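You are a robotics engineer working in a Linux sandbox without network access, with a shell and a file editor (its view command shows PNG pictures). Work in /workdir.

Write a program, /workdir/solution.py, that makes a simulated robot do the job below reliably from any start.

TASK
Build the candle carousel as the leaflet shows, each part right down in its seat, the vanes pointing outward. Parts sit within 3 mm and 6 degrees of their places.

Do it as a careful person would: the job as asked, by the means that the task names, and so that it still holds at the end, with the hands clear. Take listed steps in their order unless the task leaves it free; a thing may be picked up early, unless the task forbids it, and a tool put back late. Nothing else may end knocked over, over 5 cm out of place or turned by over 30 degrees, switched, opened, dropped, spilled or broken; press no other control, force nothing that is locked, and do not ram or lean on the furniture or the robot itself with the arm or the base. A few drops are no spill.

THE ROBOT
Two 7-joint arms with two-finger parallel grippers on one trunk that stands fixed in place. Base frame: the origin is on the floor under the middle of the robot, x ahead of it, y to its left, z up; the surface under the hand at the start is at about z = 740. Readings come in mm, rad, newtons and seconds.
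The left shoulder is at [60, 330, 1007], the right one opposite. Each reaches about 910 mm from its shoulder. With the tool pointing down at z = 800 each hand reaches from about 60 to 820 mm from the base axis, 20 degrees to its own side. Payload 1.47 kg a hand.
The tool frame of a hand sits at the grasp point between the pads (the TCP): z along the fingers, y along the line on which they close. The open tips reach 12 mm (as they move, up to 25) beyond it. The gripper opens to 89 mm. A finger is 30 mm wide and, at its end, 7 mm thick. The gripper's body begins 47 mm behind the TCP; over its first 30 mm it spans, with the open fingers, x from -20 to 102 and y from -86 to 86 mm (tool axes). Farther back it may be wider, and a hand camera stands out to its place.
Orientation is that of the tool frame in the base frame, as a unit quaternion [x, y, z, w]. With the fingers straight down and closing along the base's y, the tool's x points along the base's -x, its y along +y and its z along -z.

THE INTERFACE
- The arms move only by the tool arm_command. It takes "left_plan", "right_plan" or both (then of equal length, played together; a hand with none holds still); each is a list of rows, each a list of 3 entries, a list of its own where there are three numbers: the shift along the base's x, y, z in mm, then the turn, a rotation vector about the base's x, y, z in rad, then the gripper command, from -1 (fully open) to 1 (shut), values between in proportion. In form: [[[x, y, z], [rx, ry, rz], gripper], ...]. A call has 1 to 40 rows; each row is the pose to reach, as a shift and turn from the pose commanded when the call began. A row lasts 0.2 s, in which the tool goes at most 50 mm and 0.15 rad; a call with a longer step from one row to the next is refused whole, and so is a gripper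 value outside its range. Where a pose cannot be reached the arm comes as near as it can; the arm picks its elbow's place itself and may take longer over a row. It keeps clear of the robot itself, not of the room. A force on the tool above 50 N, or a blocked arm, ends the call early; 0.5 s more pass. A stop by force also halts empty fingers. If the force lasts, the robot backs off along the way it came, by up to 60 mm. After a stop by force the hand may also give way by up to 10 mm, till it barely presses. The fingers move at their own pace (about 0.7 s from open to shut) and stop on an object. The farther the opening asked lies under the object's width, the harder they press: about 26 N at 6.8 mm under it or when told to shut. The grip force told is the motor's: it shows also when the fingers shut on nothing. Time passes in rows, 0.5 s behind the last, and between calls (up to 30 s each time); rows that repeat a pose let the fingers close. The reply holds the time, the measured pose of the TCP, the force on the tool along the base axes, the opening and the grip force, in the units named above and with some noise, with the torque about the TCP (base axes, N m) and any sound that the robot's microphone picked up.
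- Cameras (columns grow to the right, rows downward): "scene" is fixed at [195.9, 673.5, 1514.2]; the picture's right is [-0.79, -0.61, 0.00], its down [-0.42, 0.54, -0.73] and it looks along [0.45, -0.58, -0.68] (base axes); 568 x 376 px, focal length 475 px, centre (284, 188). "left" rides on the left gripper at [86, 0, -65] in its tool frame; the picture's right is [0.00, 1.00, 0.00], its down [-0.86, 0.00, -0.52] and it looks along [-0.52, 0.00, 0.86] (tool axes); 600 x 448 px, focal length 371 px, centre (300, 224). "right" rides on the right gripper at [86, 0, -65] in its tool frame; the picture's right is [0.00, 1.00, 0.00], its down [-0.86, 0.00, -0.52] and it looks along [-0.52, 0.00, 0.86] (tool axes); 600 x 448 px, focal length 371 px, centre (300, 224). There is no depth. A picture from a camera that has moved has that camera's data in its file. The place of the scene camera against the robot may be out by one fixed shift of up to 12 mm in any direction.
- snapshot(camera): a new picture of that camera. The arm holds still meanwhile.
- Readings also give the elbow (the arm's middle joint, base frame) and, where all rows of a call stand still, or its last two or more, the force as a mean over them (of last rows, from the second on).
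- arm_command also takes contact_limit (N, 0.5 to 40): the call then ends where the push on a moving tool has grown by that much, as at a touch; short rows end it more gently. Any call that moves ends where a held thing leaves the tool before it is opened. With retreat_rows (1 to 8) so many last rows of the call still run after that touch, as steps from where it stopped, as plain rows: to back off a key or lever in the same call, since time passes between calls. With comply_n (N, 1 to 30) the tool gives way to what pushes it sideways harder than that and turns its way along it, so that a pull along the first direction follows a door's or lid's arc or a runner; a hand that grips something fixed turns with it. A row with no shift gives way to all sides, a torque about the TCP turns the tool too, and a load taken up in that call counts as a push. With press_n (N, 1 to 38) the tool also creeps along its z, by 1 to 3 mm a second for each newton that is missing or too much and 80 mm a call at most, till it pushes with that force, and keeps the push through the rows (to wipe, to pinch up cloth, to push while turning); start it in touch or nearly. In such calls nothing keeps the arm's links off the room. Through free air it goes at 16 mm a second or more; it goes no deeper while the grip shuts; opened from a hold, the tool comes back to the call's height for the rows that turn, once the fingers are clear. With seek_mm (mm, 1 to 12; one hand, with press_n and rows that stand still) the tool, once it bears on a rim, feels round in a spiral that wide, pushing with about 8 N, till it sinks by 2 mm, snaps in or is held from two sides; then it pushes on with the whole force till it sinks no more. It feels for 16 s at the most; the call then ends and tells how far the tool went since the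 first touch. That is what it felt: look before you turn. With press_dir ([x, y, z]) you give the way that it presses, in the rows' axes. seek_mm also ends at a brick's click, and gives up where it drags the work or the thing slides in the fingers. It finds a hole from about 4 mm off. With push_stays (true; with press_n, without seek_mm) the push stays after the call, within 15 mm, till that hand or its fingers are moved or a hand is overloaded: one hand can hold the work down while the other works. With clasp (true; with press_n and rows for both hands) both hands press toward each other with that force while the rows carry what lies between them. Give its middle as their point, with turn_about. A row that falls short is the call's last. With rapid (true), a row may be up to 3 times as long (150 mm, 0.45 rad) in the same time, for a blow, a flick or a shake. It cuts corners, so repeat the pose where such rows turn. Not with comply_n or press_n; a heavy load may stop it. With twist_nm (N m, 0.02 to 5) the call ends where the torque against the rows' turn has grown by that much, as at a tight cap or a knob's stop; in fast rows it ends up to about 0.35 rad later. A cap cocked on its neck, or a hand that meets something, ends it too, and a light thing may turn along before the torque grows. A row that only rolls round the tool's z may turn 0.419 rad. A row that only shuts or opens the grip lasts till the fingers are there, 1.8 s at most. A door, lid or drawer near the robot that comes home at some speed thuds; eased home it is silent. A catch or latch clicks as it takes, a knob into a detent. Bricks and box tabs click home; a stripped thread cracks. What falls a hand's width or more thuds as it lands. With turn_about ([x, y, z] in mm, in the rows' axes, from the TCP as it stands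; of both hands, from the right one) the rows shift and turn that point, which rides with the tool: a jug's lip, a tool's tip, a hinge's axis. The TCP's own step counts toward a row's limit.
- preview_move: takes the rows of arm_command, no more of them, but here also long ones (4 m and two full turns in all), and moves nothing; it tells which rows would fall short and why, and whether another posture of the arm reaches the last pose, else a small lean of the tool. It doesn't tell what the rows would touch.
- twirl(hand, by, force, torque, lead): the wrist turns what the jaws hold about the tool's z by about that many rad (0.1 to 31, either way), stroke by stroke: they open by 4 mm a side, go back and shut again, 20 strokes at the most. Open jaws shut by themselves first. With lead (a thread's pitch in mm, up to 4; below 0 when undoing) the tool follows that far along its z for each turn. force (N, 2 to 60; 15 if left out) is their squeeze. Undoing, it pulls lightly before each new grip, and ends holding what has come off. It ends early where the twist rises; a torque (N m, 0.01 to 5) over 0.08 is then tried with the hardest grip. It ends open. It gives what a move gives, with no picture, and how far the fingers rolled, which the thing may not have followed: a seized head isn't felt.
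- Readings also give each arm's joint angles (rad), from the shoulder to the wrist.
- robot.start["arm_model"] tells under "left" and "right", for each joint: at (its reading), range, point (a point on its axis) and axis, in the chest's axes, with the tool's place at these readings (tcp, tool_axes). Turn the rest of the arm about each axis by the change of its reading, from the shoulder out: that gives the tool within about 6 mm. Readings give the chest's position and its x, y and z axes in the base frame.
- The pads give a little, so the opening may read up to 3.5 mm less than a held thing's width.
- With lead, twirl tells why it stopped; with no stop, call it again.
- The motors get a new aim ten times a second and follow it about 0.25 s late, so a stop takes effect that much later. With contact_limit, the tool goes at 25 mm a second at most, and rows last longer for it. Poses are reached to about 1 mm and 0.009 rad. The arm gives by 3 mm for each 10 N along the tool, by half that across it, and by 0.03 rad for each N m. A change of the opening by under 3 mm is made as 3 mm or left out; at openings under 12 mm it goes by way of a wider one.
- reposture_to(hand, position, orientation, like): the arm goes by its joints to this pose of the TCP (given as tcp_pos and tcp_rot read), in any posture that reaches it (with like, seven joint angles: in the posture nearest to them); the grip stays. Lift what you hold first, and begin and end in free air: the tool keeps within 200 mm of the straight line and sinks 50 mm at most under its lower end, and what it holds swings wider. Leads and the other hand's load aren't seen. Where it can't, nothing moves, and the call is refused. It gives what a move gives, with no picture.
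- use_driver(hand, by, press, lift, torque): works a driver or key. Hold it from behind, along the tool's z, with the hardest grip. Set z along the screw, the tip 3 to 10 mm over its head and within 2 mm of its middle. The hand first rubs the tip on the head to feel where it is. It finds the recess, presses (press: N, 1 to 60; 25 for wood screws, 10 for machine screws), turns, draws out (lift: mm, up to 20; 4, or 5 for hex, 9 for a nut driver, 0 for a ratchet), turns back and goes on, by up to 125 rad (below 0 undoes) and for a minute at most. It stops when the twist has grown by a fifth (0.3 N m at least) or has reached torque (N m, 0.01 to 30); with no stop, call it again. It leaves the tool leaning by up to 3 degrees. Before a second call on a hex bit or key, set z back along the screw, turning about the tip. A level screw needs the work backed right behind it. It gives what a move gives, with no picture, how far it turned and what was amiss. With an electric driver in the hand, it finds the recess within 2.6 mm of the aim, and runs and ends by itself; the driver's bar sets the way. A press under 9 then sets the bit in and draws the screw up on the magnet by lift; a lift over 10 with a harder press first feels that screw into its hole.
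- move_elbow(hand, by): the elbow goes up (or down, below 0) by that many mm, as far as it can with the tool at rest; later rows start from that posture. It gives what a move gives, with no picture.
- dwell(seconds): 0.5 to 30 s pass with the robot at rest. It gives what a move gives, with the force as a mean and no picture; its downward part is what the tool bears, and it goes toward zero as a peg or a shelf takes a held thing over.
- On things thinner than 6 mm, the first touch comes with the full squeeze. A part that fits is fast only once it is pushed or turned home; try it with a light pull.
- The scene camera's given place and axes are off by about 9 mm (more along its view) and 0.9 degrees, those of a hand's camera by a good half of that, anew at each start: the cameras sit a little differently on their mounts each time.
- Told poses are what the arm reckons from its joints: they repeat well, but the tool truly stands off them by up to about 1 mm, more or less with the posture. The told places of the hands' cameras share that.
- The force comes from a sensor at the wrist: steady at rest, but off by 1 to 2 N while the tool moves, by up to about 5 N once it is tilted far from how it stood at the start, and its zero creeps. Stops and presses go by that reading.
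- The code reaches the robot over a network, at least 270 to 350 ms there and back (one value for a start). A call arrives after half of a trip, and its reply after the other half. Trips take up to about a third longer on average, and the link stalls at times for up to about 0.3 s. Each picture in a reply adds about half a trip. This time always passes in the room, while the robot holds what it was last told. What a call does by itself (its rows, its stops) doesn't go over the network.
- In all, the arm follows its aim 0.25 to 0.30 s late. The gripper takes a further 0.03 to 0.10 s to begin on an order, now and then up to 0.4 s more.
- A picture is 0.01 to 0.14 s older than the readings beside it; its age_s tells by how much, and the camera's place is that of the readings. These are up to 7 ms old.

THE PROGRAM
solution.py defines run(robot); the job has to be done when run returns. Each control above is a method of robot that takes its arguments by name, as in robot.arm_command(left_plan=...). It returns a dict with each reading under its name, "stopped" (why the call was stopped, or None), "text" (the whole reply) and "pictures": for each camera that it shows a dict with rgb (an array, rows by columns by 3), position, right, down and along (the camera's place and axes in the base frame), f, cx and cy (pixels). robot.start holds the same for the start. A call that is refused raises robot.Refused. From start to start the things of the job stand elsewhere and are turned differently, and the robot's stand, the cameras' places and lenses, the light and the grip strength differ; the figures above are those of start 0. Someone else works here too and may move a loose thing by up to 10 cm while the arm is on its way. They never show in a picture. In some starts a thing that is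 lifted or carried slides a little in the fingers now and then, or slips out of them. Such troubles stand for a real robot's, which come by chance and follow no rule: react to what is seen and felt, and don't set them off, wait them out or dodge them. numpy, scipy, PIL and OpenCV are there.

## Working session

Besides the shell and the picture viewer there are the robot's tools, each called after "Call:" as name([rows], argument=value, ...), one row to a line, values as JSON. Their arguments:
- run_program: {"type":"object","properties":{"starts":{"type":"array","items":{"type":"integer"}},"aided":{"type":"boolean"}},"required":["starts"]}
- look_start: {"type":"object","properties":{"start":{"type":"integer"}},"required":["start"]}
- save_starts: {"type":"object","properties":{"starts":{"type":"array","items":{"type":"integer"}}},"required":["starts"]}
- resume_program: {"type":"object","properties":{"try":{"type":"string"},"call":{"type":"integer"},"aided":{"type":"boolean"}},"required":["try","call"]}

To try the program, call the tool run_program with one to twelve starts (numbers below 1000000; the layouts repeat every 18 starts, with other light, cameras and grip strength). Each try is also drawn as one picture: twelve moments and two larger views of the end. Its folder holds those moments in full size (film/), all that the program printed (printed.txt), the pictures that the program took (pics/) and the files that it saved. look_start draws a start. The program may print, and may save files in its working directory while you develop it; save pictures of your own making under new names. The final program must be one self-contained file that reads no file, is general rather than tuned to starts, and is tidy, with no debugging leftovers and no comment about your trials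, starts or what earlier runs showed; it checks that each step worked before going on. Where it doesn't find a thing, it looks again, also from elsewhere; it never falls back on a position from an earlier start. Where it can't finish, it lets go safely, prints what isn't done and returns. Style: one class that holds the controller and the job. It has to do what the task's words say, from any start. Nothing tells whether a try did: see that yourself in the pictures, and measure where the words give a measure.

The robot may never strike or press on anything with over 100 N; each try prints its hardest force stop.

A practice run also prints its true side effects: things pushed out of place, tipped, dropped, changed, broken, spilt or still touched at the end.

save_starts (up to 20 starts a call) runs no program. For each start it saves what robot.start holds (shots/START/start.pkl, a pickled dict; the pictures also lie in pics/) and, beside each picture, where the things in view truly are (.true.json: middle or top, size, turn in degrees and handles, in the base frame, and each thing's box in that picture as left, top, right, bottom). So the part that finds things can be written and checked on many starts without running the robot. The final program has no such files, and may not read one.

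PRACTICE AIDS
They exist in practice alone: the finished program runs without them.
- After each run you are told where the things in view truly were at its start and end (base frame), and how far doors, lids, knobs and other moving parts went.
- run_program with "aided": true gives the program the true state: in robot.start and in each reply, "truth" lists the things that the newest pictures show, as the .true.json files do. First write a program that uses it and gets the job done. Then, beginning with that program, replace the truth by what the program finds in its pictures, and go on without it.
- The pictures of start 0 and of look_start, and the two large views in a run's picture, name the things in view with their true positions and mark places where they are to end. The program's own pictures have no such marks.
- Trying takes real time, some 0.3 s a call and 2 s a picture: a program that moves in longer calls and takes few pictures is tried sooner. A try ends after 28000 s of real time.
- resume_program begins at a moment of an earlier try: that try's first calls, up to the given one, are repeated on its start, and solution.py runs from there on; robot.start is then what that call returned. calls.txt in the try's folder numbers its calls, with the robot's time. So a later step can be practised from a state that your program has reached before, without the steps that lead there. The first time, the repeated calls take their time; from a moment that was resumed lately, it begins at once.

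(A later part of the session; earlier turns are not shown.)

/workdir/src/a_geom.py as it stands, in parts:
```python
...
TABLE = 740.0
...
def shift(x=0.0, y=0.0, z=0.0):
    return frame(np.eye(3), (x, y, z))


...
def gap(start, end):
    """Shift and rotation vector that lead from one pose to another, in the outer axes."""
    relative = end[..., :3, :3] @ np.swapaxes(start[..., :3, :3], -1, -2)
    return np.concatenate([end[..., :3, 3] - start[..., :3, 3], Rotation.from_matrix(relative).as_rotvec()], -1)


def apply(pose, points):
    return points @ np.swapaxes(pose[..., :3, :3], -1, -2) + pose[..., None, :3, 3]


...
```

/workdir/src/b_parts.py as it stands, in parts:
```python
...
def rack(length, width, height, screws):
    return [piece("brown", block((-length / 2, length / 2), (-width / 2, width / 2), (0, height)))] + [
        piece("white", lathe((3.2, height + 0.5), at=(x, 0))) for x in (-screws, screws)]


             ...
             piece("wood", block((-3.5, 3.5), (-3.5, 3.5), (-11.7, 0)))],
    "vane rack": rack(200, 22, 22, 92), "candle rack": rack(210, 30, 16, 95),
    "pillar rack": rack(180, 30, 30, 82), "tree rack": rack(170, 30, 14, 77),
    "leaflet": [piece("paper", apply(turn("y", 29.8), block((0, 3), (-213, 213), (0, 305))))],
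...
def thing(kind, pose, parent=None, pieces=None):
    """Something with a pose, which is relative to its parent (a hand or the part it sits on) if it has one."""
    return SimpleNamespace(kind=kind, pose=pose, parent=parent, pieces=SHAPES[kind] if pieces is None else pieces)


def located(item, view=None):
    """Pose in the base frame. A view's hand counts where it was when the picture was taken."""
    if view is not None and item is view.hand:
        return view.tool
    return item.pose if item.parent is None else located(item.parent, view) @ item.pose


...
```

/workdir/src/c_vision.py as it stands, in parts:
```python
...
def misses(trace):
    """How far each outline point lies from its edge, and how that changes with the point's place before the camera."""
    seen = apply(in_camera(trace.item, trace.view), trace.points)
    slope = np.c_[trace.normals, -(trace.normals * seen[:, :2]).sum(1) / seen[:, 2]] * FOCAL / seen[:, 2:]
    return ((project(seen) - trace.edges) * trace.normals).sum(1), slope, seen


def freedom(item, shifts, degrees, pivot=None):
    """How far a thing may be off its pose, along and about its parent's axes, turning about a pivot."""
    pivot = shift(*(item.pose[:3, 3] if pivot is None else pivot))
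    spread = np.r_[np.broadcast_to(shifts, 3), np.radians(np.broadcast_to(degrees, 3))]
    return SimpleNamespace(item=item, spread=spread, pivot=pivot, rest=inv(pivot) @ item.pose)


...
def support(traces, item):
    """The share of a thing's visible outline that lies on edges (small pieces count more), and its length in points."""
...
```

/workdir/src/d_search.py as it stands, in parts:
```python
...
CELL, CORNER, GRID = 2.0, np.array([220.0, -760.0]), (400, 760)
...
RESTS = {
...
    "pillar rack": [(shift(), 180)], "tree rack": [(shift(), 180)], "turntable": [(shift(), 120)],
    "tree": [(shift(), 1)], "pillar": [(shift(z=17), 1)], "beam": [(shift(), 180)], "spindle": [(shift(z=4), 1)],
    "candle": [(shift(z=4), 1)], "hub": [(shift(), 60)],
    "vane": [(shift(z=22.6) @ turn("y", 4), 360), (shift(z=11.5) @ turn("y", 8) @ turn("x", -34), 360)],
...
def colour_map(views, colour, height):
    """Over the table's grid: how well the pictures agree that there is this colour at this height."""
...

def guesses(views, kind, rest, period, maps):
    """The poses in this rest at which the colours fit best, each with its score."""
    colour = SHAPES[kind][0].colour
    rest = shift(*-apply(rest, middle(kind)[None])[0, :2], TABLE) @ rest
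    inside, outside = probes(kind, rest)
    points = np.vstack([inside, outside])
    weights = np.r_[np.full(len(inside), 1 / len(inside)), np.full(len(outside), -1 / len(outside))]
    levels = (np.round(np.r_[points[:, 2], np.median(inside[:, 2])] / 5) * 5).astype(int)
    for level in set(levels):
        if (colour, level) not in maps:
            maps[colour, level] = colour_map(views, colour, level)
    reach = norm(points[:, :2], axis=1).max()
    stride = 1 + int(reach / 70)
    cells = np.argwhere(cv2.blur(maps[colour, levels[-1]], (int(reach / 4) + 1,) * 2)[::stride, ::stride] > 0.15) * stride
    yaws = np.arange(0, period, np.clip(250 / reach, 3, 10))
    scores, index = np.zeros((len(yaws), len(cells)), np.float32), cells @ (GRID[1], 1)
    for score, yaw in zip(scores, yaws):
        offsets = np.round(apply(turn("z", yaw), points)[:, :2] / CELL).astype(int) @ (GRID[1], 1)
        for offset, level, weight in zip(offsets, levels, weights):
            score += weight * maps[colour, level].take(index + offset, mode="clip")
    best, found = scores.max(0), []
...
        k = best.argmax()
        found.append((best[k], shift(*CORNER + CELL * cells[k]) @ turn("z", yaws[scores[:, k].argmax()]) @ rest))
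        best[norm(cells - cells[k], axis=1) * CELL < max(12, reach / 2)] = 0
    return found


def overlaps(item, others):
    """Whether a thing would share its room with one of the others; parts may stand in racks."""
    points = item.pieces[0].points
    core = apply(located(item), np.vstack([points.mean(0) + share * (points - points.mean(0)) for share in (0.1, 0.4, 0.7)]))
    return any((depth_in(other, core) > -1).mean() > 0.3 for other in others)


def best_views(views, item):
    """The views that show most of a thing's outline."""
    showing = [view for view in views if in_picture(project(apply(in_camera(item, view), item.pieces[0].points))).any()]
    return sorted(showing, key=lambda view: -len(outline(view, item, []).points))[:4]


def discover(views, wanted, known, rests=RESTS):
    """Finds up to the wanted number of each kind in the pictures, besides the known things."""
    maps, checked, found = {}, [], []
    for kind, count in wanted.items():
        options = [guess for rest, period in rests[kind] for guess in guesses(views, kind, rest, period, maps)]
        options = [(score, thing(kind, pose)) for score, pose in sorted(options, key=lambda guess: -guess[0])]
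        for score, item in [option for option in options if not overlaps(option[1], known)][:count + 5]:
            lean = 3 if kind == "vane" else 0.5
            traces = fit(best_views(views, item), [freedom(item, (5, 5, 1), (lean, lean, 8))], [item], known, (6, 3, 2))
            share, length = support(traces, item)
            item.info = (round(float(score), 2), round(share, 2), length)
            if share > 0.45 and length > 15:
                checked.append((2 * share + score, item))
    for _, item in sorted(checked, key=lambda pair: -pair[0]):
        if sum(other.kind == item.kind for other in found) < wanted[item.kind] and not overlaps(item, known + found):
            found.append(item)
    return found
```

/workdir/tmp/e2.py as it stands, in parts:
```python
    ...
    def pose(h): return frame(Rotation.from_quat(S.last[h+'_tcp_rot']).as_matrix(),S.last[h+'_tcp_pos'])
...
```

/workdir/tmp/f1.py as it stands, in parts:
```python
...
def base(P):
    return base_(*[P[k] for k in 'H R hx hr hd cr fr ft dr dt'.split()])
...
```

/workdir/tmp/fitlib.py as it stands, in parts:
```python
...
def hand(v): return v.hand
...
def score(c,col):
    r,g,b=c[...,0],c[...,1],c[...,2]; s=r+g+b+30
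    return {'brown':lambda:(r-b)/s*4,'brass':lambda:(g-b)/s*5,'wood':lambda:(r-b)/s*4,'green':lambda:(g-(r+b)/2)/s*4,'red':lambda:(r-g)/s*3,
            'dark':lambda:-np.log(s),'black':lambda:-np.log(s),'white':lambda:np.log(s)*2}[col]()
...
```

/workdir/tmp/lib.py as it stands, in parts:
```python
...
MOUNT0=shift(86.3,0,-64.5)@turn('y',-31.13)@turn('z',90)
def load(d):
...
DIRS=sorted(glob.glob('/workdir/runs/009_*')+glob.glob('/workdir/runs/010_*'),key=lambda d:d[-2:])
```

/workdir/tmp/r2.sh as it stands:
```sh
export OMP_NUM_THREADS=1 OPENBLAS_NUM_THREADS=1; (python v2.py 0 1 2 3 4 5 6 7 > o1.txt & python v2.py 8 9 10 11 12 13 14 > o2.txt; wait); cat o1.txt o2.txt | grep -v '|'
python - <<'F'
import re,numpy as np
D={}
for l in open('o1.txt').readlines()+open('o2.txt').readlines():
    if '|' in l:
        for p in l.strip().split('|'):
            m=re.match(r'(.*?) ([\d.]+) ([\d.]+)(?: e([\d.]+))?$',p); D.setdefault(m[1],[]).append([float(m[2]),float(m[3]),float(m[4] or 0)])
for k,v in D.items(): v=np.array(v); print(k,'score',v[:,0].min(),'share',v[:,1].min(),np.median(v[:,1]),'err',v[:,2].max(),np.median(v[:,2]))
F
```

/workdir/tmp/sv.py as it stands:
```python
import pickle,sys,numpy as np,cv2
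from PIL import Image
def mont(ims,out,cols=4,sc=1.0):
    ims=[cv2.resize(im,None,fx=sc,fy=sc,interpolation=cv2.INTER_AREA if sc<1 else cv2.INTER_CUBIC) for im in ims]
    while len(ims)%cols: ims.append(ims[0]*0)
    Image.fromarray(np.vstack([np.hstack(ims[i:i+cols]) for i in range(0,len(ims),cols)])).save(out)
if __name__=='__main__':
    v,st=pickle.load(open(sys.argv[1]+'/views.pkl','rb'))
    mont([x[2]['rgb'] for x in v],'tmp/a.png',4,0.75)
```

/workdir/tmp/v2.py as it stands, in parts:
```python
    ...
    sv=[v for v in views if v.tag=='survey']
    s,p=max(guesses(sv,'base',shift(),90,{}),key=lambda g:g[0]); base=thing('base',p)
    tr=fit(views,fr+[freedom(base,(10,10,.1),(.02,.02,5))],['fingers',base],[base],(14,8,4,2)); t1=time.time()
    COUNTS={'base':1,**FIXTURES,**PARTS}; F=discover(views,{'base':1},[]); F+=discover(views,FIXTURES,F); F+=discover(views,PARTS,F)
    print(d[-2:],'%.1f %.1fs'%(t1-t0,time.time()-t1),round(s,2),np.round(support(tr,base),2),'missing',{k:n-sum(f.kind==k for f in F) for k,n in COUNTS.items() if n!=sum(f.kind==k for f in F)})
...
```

```bash
cd /workdir/tmp; cat > v5.py <<'E'
from lib import *
from scipy.optimize import least_squares
def shapefit(kind,make,x0,dirs,fr=((2,2,.05),(.05,.05,2))):
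    items=[]
    for d in dirs:
        views,hands,T,st=load(d); F,M=pickle.load(open('w%s.pkl'%d[-2:],'rb'))
        for h in hands: hands[h].camera.pose=M[h]
        F=[thing(k,p) for k,p in F]
        for f in F:
            if f.kind==kind: f.pose[2,3]=740; items.append((f,F,best_views(views,f)))
    x=np.array(x0,float)
    def sc(x):
        o=[]
        for f,F,vs in items:
            f.pieces=make(x); p=f.pose.copy(); tr=fit(vs,[freedom(f,*fr)],[f],F,(4,2)); f.pose=p
            m=np.concatenate([np.where(t.found,np.minimum(abs(misses(t)[0]),2),2) for t in tr]); o.append(m.mean())
        return np.mean(o)
    best=sc(x)
    for step in(2,1,.5):
        for k in range(len(x)):
            for sg in(1,-1):
                while True:
                    y=x.copy(); y[k]+=sg*step; s=sc(y)
                    if s<best: x,best=y,s
                    else: break
    print(kind,x,best,flush=True)
if sys.argv[1]=='0':
    shapefit('candle rack',lambda x:rack(*x),(210,30,16,95),DIRS[:5:2]); shapefit('tree rack',lambda x:rack(*x),(170,30,14,77),DIRS[:5:2])
else:
    shapefit('pillar rack',lambda x:rack(*x),(180,30,30,82),[DIRS[0],DIRS[2],DIRS[4]]); shapefit('vane rack',lambda x:rack(*x),(200,22,22,92),DIRS[:3:2])
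E
export OMP_NUM_THREADS=1 OPENBLAS_NUM_THREADS=1; python v5.py 0 & python v5.py 1; wait
```

```text
pillar rack [180.  30.  29.  82.] 0.3966940291149965
candle rack [209.5  29.5  18.5  97. ] 0.3563187138609562
vane rack [199.   22.   21.5  92. ] 0.39461097943301676
tree rack [170.5  30.5  13.   77. ] 0.3995024702940316
```

```bash
cd /workdir; python - <<'E'
s=open('src/b_parts.py').read()
s=s.replace("rack(210, 30, 16, 95)","rack(210, 30, 19, 97)").replace("rack(180, 30, 30, 82)","rack(180, 30, 29.5, 82)").replace("rack(170, 30, 14, 77)","rack(170, 30, 13.5, 77)")
open('src/b_parts.py','w').write(s)
s=open('src/d_search.py').read()
s=s.replace('''    core = apply(located(item), np.vstack([points.mean(0) + share * (points - points.mean(0)) for share in (0.1, 0.4, 0.7)]))
''','''    heart = (points.min(0) + points.max(0)) / 2
    core = apply(located(item), np.vstack([heart + share * (points - heart) for share in (0.1, 0.3, 0.5, 0.7)]))
''')
s=s.replace('''def guesses(views, kind, rest, period, maps):
    """The poses in this rest at which the colours fit best, each with its score."""''','''def table_top(views):
    """The convex outline of the table, as far as the pictures show it."""
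    grey = cv2.erode((colour_map(views, "table", TABLE) > 0.5).astype(np.uint8), np.ones((9, 9)))
    patch = max(cv2.findContours(grey, cv2.RETR_EXTERNAL, cv2.CHAIN_APPROX_SIMPLE)[0], key=cv2.contourArea)
    return ConvexHull(CORNER + CELL * patch[:, 0, ::-1]).equations - (0, 0, 10)


def on_table(table, points):
    return (points[..., :2] @ table[:, :2].T + table[:, 2]).max(-1) < 0


def guesses(views, kind, rest, period, maps, table):
    """The poses in this rest at which the colours fit best, each with its score."""''')
s=s.replace('''    yaws = np.arange(0, period''','''    cells = cells[on_table(table, CORNER + CELL * cells)]
    yaws = np.arange(0, period''')
s=s.replace("def discover(views, wanted, known, rests=RESTS):","def discover(views, wanted, known, table, rests=RESTS):").replace("guesses(views, kind, rest, period, maps)]","guesses(views, kind, rest, period, maps, table)]").replace("[:count + 5]","[:count + 6]")
open('src/d_search.py','w').write(s)
s=open('tmp/v2.py').read()
s=s.replace("s,p=max(guesses(sv,'base',shift(),90,{})","tb=table_top(sv); s,p=max(guesses(sv,'base',shift(),90,{},tb)").replace("1},[])","1},[],tb)").replace("FIXTURES,F)","FIXTURES,F,tb)").replace("PARTS,F)","PARTS,F,tb)")
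open('tmp/v2.py','w').write(s)
E
cd tmp; bash r2.sh;  python - <<'E'
import pickle,glob,numpy as np
for f in sorted(glob.glob('w??.pkl')):
    F,_=pickle.load(open(f,'rb')); print(f,[(k[:3],*np.round(T[:2,3]).astype(int).tolist(),round(np.degrees(np.arctan2(T[1,0],T[0,0])))) for k,T in F if k in('pillar rack','leaflet')])
E
```

```text
36 2.8 10.9s 0.9 [   0.9 3375. ] missing {}
37 3.5 9.9s 0.85 [   0.92 4765.  ] missing {}
38 2.7 9.2s 0.79 [   0.82 4302.  ] missing {}
39 3.2 12.5s 0.8 [   0.83 4450.  ] missing {'leaflet': 1}
40 3.8 13.4s 0.8 [   0.81 4717.  ] missing {}
41 4.1 11.3s 0.78 [   0.79 4653.  ] missing {'leaflet': 1}
42 3.8 11.4s 0.79 [   0.78 4542.  ] missing {'leaflet': 1}
43 2.9 9.0s 0.87 [   0.92 4475.  ] missing {}
44 3.8 10.8s 0.83 [   0.81 4557.  ] missing {'pillar rack': 1}
45 3.1 9.2s 0.82 [   0.92 4199.  ] missing {}
46 3.0 10.4s 0.82 [   0.8 4390. ] missing {'leaflet': 1, 'candle': 1}
49 2.9 12.6s 0.83 [   0.81 4317.  ] missing {}
51 3.6 14.0s 0.9 [   0.94 4374.  ] missing {}
52 3.6 11.4s 0.9 [   0.93 4371.  ] missing {}
53 2.8 10.9s 0.82 [   0.91 4669.  ] missing {}
base score 0.85 share 0.9 0.92 err 2.0 1.0
leaflet score 0.28 share 0.53 0.68 err 0.0 0.0
vane rack score 0.66 share 0.78 0.84 err 0.0 0.0
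candle ra score 0.69 share 0.77 0.86 err 0.0 0.0
pillar ra score 0.55 share 0.76 0.825 err 0.0 0.0
tree rack score 0.82 share 0.9 0.98 err 0.0 0.0
turntable score 0.85 share 0.92 0.99 err 1.4 0.7
tree score 0.61 share 0.7 0.8 err 1.5 0.9
pillar score 0.34 share 0.68 0.78 err 1.8 0.7
beam score 0.72 share 0.94 0.99 err 1.9 1.2
spindle score 0.48 share 0.59 0.83 err 2.3 0.8
candle score 0.54 share 0.71 0.92 err 49.9 0.9
hub score 0.6 share 0.83 0.98 err 2.6 1.0
vane score 0.62 share 0.83 0.88 err 1.5 1.0
w36.pkl [('pil', 673, 185, 90), ('lea', 811, -15, -1)]
w37.pkl [('pil', 674, 184, 90), ('lea', 813, -58, -8)]
w38.pkl [('pil', 623, 285, 90), ('lea', 768, 87, 4)]
w39.pkl [('pil', 723, 235, 90)]
w40.pkl [('pil', 623, 335, 90), ('lea', 775, 179, -3)]
w41.pkl [('pil', 722, 234, 90)]
w42.pkl [('pil', 723, 234, 90)]
w43.pkl [('pil', 673, 285, 90), ('lea', 807, -105, 3)]
w44.pkl [('lea', 806, 140, 2)]
w45.pkl [('pil', 573, 235, 90), ('lea', 723, 5, 0)]
w46.pkl [('pil', 723, 185, 90)]
w49.pkl [('pil', 673, 234, 90), ('lea', 819, 64, 3)]
w51.pkl [('pil', 673, 235, 90), ('lea', 831, -145, 1)]
w52.pkl [('pil', 723, 285, 90), ('lea', 855, -101, -3)]
w53.pkl [('pil', 624, 235, 90), ('lea', 772, -34, 5)]
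```

```bash
cd /workdir/tmp; cat > v6.py <<'E'
from lib import *
from v1 import draw
mode=sys.argv[1]; R=[]
for d in DIRS[:10]:
    views,hands,T,st=load(d); F,M=pickle.load(open('w%s.pkl'%d[-2:],'rb'))
    for h in hands: hands[h].camera.pose=M[h]
    if mode=='cam':
        for v in views: v.tool[:3,3]=v.pic['position']-v.tool[:3,:3]@MOUNT0[:3,3]
    F=[thing(k,p) for k,p in F]; base=[f for f in F if f.kind=='base'][0]; base.pose[2,3]=740
    tr=fit(views,[freedom(h.camera,8,1) for h in hands.values()]+[freedom(base,(10,10,.1),(.02,.02,5))],['fingers',base],F,(4,2,2))
    b0=base.pose.copy(); E=[]
    for v in views:
        if v.tag=='base':
            fit([v],[freedom(base,(3,3,3),(.02,.02,2))],[base],F,(3,2)); E.append(gap(b0,base.pose)[[0,1,2,5]]*[1,1,1,57]); base.pose=b0.copy()
    R+=E
    tb=[t for t in T if t.kind=='base'][0]
    print(mode,d[-2:],np.round(support(tr,base)[0],2),'rms',np.sqrt(np.mean(np.square(E),0)),'mean',np.mean(E,0),'vs truth',gap(tb.pose,b0)[:2],'finger',np.median(np.concatenate([abs(misses(t)[0]) for t in tr if t.item.kind=='fingers'])).round(2),'tcp-cam',np.std([v.tool[:3,:3].T@(v.pic['position']-np.array(v.r[v.hand.name+'_tcp_pos'])) for v in views],0))
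print(mode,np.sqrt(np.mean(np.square(R),0)))
E
export OMP_NUM_THREADS=1 OPENBLAS_NUM_THREADS=1; python v6.py tcp > o1.txt & python v6.py cam > o2.txt; wait; cat o1.txt o2.txt
```

```text
tcp 36 0.9 rms [0.42 0.25 0.8  0.03] mean [ 0.05  0.06 -0.67  0.02] vs truth [-0.21  0.36] finger 0.26 tcp-cam [0.28 0.49 0.64]
tcp 37 0.92 rms [0.2  0.14 0.49 0.08] mean [ 0.02 -0.04 -0.42  0.02] vs truth [0.8 0.2] finger 0.19 tcp-cam [0.55 0.7  0.6 ]
tcp 38 0.92 rms [0.36 0.34 0.44 0.03] mean [-0.07 -0.08 -0.33  0.02] vs truth [-0.39  0.13] finger 0.17 tcp-cam [0.64 0.31 0.3 ]
tcp 39 0.93 rms [0.28 0.18 0.43 0.08] mean [ 0.   -0.07 -0.37 -0.01] vs truth [ 0.4  -0.22] finger 0.18 tcp-cam [0.61 0.36 0.32]
tcp 40 0.91 rms [0.36 0.15 0.34 0.07] mean [ 0.03  0.07 -0.11  0.02] vs truth [-0.52 -0.43] finger 0.23 tcp-cam [0.42 0.41 0.25]
tcp 41 0.89 rms [0.64 0.26 0.53 0.12] mean [-0.08 -0.08 -0.47 -0.03] vs truth [-0.58 -0.77] finger 0.22 tcp-cam [0.67 0.79 0.38]
tcp 42 0.89 rms [0.25 0.14 0.83 0.04] mean [-0.03  0.02 -0.46 -0.  ] vs truth [-0.34 -0.63] finger 0.26 tcp-cam [0.5  0.54 0.44]
tcp 43 0.92 rms [0.28 0.15 0.43 0.03] mean [ 0.06  0.01 -0.34  0.01] vs truth [ 0.16 -0.41] finger 0.15 tcp-cam [0.39 0.57 0.37]
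tcp 44 0.92 rms [0.34 0.28 0.27 0.03] mean [ 0.   -0.04 -0.12  0.  ] vs truth [-0.05  0.04] finger 0.17 tcp-cam [0.56 0.64 0.26]
tcp 45 0.92 rms [0.09 0.13 0.32 0.05] mean [-0.04 -0.   -0.18 -0.02] vs truth [ 0.02 -0.67] finger 0.23 tcp-cam [0.65 0.5  0.53]
tcp [0.35 0.21 0.51 0.06]
cam 36 0.88 rms [0.46 0.41 1.03 0.04] mean [-0.13 -0.16 -0.98  0.01] vs truth [-0.12  0.49] finger 0.28 tcp-cam [0.28 0.49 0.64]
cam 37 0.89 rms [0.55 0.44 0.75 0.04] mean [ 0.    0.03 -0.55 -0.01] vs truth [1.23 0.69] finger 0.19 tcp-cam [0.55 0.7  0.6 ]
cam 38 0.87 rms [0.72 0.51 0.48 0.05] mean [-0.16 -0.17 -0.45  0.03] vs truth [-0.75  0.24] finger 0.17 tcp-cam [0.64 0.31 0.3 ]
cam 39 0.87 rms [0.54 0.72 0.73 0.05] mean [-0.14 -0.28 -0.53 -0.01] vs truth [ 0.1  -0.19] finger 0.19 tcp-cam [0.61 0.36 0.32]
cam 40 0.91 rms [0.12 0.28 0.44 0.04] mean [ 0.02  0.01 -0.11  0.02] vs truth [-0.67 -0.07] finger 0.23 tcp-cam [0.42 0.41 0.25]
cam 41 0.76 rms [1.32 0.38 1.07 0.02] mean [-0.56  0.03 -0.78  0.  ] vs truth [-0.5  -0.43] finger 0.24 tcp-cam [0.67 0.79 0.38]
cam 42 0.91 rms [0.43 0.33 0.99 0.03] mean [ 0.13  0.01 -0.61  0.01] vs truth [-0.11 -0.99] finger 0.25 tcp-cam [0.5  0.54 0.44]
cam 43 0.92 rms [0.22 0.49 0.51 0.03] mean [ 0.03 -0.06 -0.26  0.  ] vs truth [ 0.33 -0.02] finger 0.16 tcp-cam [0.39 0.57 0.37]
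cam 44 0.92 rms [0.35 0.35 0.36 0.04] mean [-0.02  0.06 -0.12 -0.02] vs truth [-0.19 -0.58] finger 0.18 tcp-cam [0.56 0.64 0.26]
cam 45 0.89 rms [0.68 0.23 0.4  0.06] mean [ 0.04  0.04 -0.36 -0.02] vs truth [ 0.57 -0.73] finger 0.23 tcp-cam [0.65 0.5  0.53]
cam [0.63 0.43 0.71 0.04]
```

```bash
cd /workdir; ls src tmp/*.py; wc -l src/*
cat src/d_search.py
```

```text
tmp/c1.py
tmp/c2.py
tmp/c3.py
tmp/c4.py
tmp/c5.py
tmp/e1.py
tmp/e2.py
tmp/exbase.py
tmp/f1.py
tmp/f2.py
tmp/f3.py
tmp/f4.py
tmp/f5.py
tmp/f6.py
tmp/f7.py
tmp/f8.py
tmp/fitlib.py
tmp/kin0.py
tmp/lay.py
tmp/lib.py
tmp/mont.py
tmp/show.py
tmp/sv.py
tmp/t1.py
tmp/t2.py
tmp/v1.py
tmp/v2.py
tmp/v3.py
tmp/v4.py
tmp/v5.py
tmp/v6.py

src:
a_geom.py
b_parts.py
c_vision.py
d_search.py
   50 src/a_geom.py
   94 src/b_parts.py
  174 src/c_vision.py
  140 src/d_search.py
  458 total


# ---------------------------------------------------------------- finding things

CELL, CORNER, GRID = 2.0, np.array([220.0, -760.0]), (400, 760)
FIXTURES = {"leaflet": 1, "vane rack": 2, "candle rack": 1, "pillar rack": 1, "tree rack": 1}
PARTS = {"turntable": 1, "tree": 3, "pillar": 2, "beam": 1, "spindle": 1, "candle": 4, "hub": 1, "vane": 6}
# The ways in which a thing may rest: its pose over the table, and the turn after which it looks the same.
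RESTS = {
    "leaflet": [(turn("z", -45), 90)], "base": [(shift(), 180)], "vane rack": [(shift(), 180)], "candle rack": [(shift(), 180)],
    "pillar rack": [(shift(), 180)], "tree rack": [(shift(), 180)], "turntable": [(shift(), 120)],
    "tree": [(shift(), 1)], "pillar": [(shift(z=17), 1)], "beam": [(shift(), 180)], "spindle": [(shift(z=4), 1)],
    "candle": [(shift(z=4), 1)], "hub": [(shift(), 60)],
    "vane": [(shift(z=22.6) @ turn("y", 4), 360), (shift(z=11.5) @ turn("y", 8) @ turn("x", -34), 360)],
}


def middle(kind):
    points = np.vstack([part.points for part in SHAPES[kind]])
    return (points.min(0) + points.max(0)) / 2


def centre(item):
    return apply(located(item), middle(item.kind)[None])[0]


def depth_in(item, points):
    """How deep each point lies in a thing; below zero outside it."""
    local = apply(inv(located(item)), points)
    return np.max([-(local @ part.planes[:, :3].T + part.planes[:, 3]).max(1) for part in item.pieces], 0)


def probes(kind, rest):
    """Points that show a resting thing's main colour, and points beside it or in its holes that don't."""
    item, inside, outside = thing(kind, rest), [], []
    for part in item.pieces:
        points = apply(rest, part.points)
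        size = np.ptp(points, axis=0)
        if part.colour == item.pieces[0].colour and part.traced:
            rim, normals = contour(points[:, :2], points, max(size[:2].max() / 8, 5))
            if size[2] > 2 * size[:2].max():
                rim[:, 2] = points[:, 2].min() + size[2] * np.linspace(0.2, 0.9, len(rim))
            margin = np.c_[normals, np.zeros(len(rim))] * max(size[:2].max() / 40, 2.5)
            inside.append(rim - margin)
            outside.append(rim + 1.8 * margin)
        elif part.flat and part.colour != "white":
            outside.append(np.tile(points.mean(0), (2, 1)))
    return np.vstack(inside), np.vstack(outside)


def colour_map(views, colour, height):
    """Over the table's grid: how well the pictures agree that there is this colour at this height."""
    total = np.zeros(GRID[::-1] + (2,), np.float32)
    lens = np.array([[FOCAL, 0, CENTRE[0]], [0, FOCAL, CENTRE[1]], [0, 0, 1]])
    for view in views:
        if colour not in view.layers:
            free = np.ones(view.image.shape[:2], np.float32)
            for part in view.fingers.pieces:
                corners = project(apply(in_camera(view.fingers, view), part.points))
                cv2.fillConvexPoly(free, cv2.convexHull(corners.astype(np.int32)), 0)
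            chances = tints(view.image)
            view.layers = {name: (255 * np.dstack([chances[..., TINT_NAMES == name].sum(-1) * free, free])).astype(np.uint8)
                           for name in set(TINT_NAMES)}
        pose = inv(located(view.hand.camera, view)) @ shift(*CORNER, height) @ np.diag([CELL, CELL, 1, 1])
        total += cv2.warpPerspective(view.layers[colour], lens @ pose[:3, [0, 1, 3]], GRID,
                                     flags=cv2.INTER_LINEAR | cv2.WARP_INVERSE_MAP)
    return (total[..., 0] / np.maximum(total[..., 1], 128)).T.copy()


def table_top(views):
    """The convex outline of the table, as far as the pictures show it."""
    grey = cv2.erode((colour_map(views, "table", TABLE) > 0.5).astype(np.uint8), np.ones((9, 9)))
    patch = max(cv2.findContours(grey, cv2.RETR_EXTERNAL, cv2.CHAIN_APPROX_SIMPLE)[0], key=cv2.contourArea)
    return ConvexHull(CORNER + CELL * patch[:, 0, ::-1]).equations - (0, 0, 10)


def on_table(table, points):
    return (points[..., :2] @ table[:, :2].T + table[:, 2]).max(-1) < 0


def guesses(views, kind, rest, period, maps, table):
    """The poses in this rest at which the colours fit best, each with its score."""
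    colour = SHAPES[kind][0].colour
    rest = shift(*-apply(rest, middle(kind)[None])[0, :2], TABLE) @ rest
    inside, outside = probes(kind, rest)
    points = np.vstack([inside, outside])
    weights = np.r_[np.full(len(inside), 1 / len(inside)), np.full(len(outside), -1 / len(outside))]
    levels = (np.round(np.r_[points[:, 2], np.median(inside[:, 2])] / 5) * 5).astype(int)
    for level in set(levels):
        if (colour, level) not in maps:
            maps[colour, level] = colour_map(views, colour, level)
    reach = norm(points[:, :2], axis=1).max()
    stride = 1 + int(reach / 70)
    cells = np.argwhere(cv2.blur(maps[colour, levels[-1]], (int(reach / 4) + 1,) * 2)[::stride, ::stride] > 0.15) * stride
    cells = cells[on_table(table, CORNER + CELL * cells)]
    yaws = np.arange(0, period, np.clip(250 / reach, 3, 10))
    scores, index = np.zeros((len(yaws), len(cells)), np.float32), cells @ (GRID[1], 1)
    for score, yaw in zip(scores, yaws):
        offsets = np.round(apply(turn("z", yaw), points)[:, :2] / CELL).astype(int) @ (GRID[1], 1)
        for offset, level, weight in zip(offsets, levels, weights):
            score += weight * maps[colour, level].take(index + offset, mode="clip")
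    best, found = scores.max(0), []
    while len(cells) and best.max() > 0.2 and len(found) < 12:
        k = best.argmax()
        found.append((best[k], shift(*CORNER + CELL * cells[k]) @ turn("z", yaws[scores[:, k].argmax()]) @ rest))
        best[norm(cells - cells[k], axis=1) * CELL < max(12, reach / 2)] = 0
    return found


def overlaps(item, others):
    """Whether a thing would share its room with one of the others; parts may stand in racks."""
    points = item.pieces[0].points
    heart = (points.min(0) + points.max(0)) / 2
    core = apply(located(item), np.vstack([heart + share * (points - heart) for share in (0.1, 0.3, 0.5, 0.7)]))
    return any((depth_in(other, core) > -1).mean() > 0.3 for other in others)


def best_views(views, item):
    """The views that show most of a thing's outline."""
    showing = [view for view in views if in_picture(project(apply(in_camera(item, view), item.pieces[0].points))).any()]
    return sorted(showing, key=lambda view: -len(outline(view, item, []).points))[:4]


def discover(views, wanted, known, table, rests=RESTS):
    """Finds up to the wanted number of each kind in the pictures, besides the known things."""
    maps, checked, found = {}, [], []
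    for kind, count in wanted.items():
        options = [guess for rest, period in rests[kind] for guess in guesses(views, kind, rest, period, maps, table)]
        options = [(score, thing(kind, pose)) for score, pose in sorted(options, key=lambda guess: -guess[0])]
        for score, item in [option for option in options if not overlaps(option[1], known)][:count + 6]:
            lean = 3 if kind == "vane" else 0.5
            traces = fit(best_views(views, item), [freedom(item, (5, 5, 1), (lean, lean, 8))], [item], known, (6, 3, 2))
            share, length = support(traces, item)
            item.info = (round(float(score), 2), round(share, 2), length)
            if share > 0.45 and length > 15:
                checked.append((2 * share + score, item))
    for _, item in sorted(checked, key=lambda pair: -pair[0]):
        if sum(other.kind == item.kind for other in found) < wanted[item.kind] and not overlaps(item, known + found):
            found.append(item)
    return found
```

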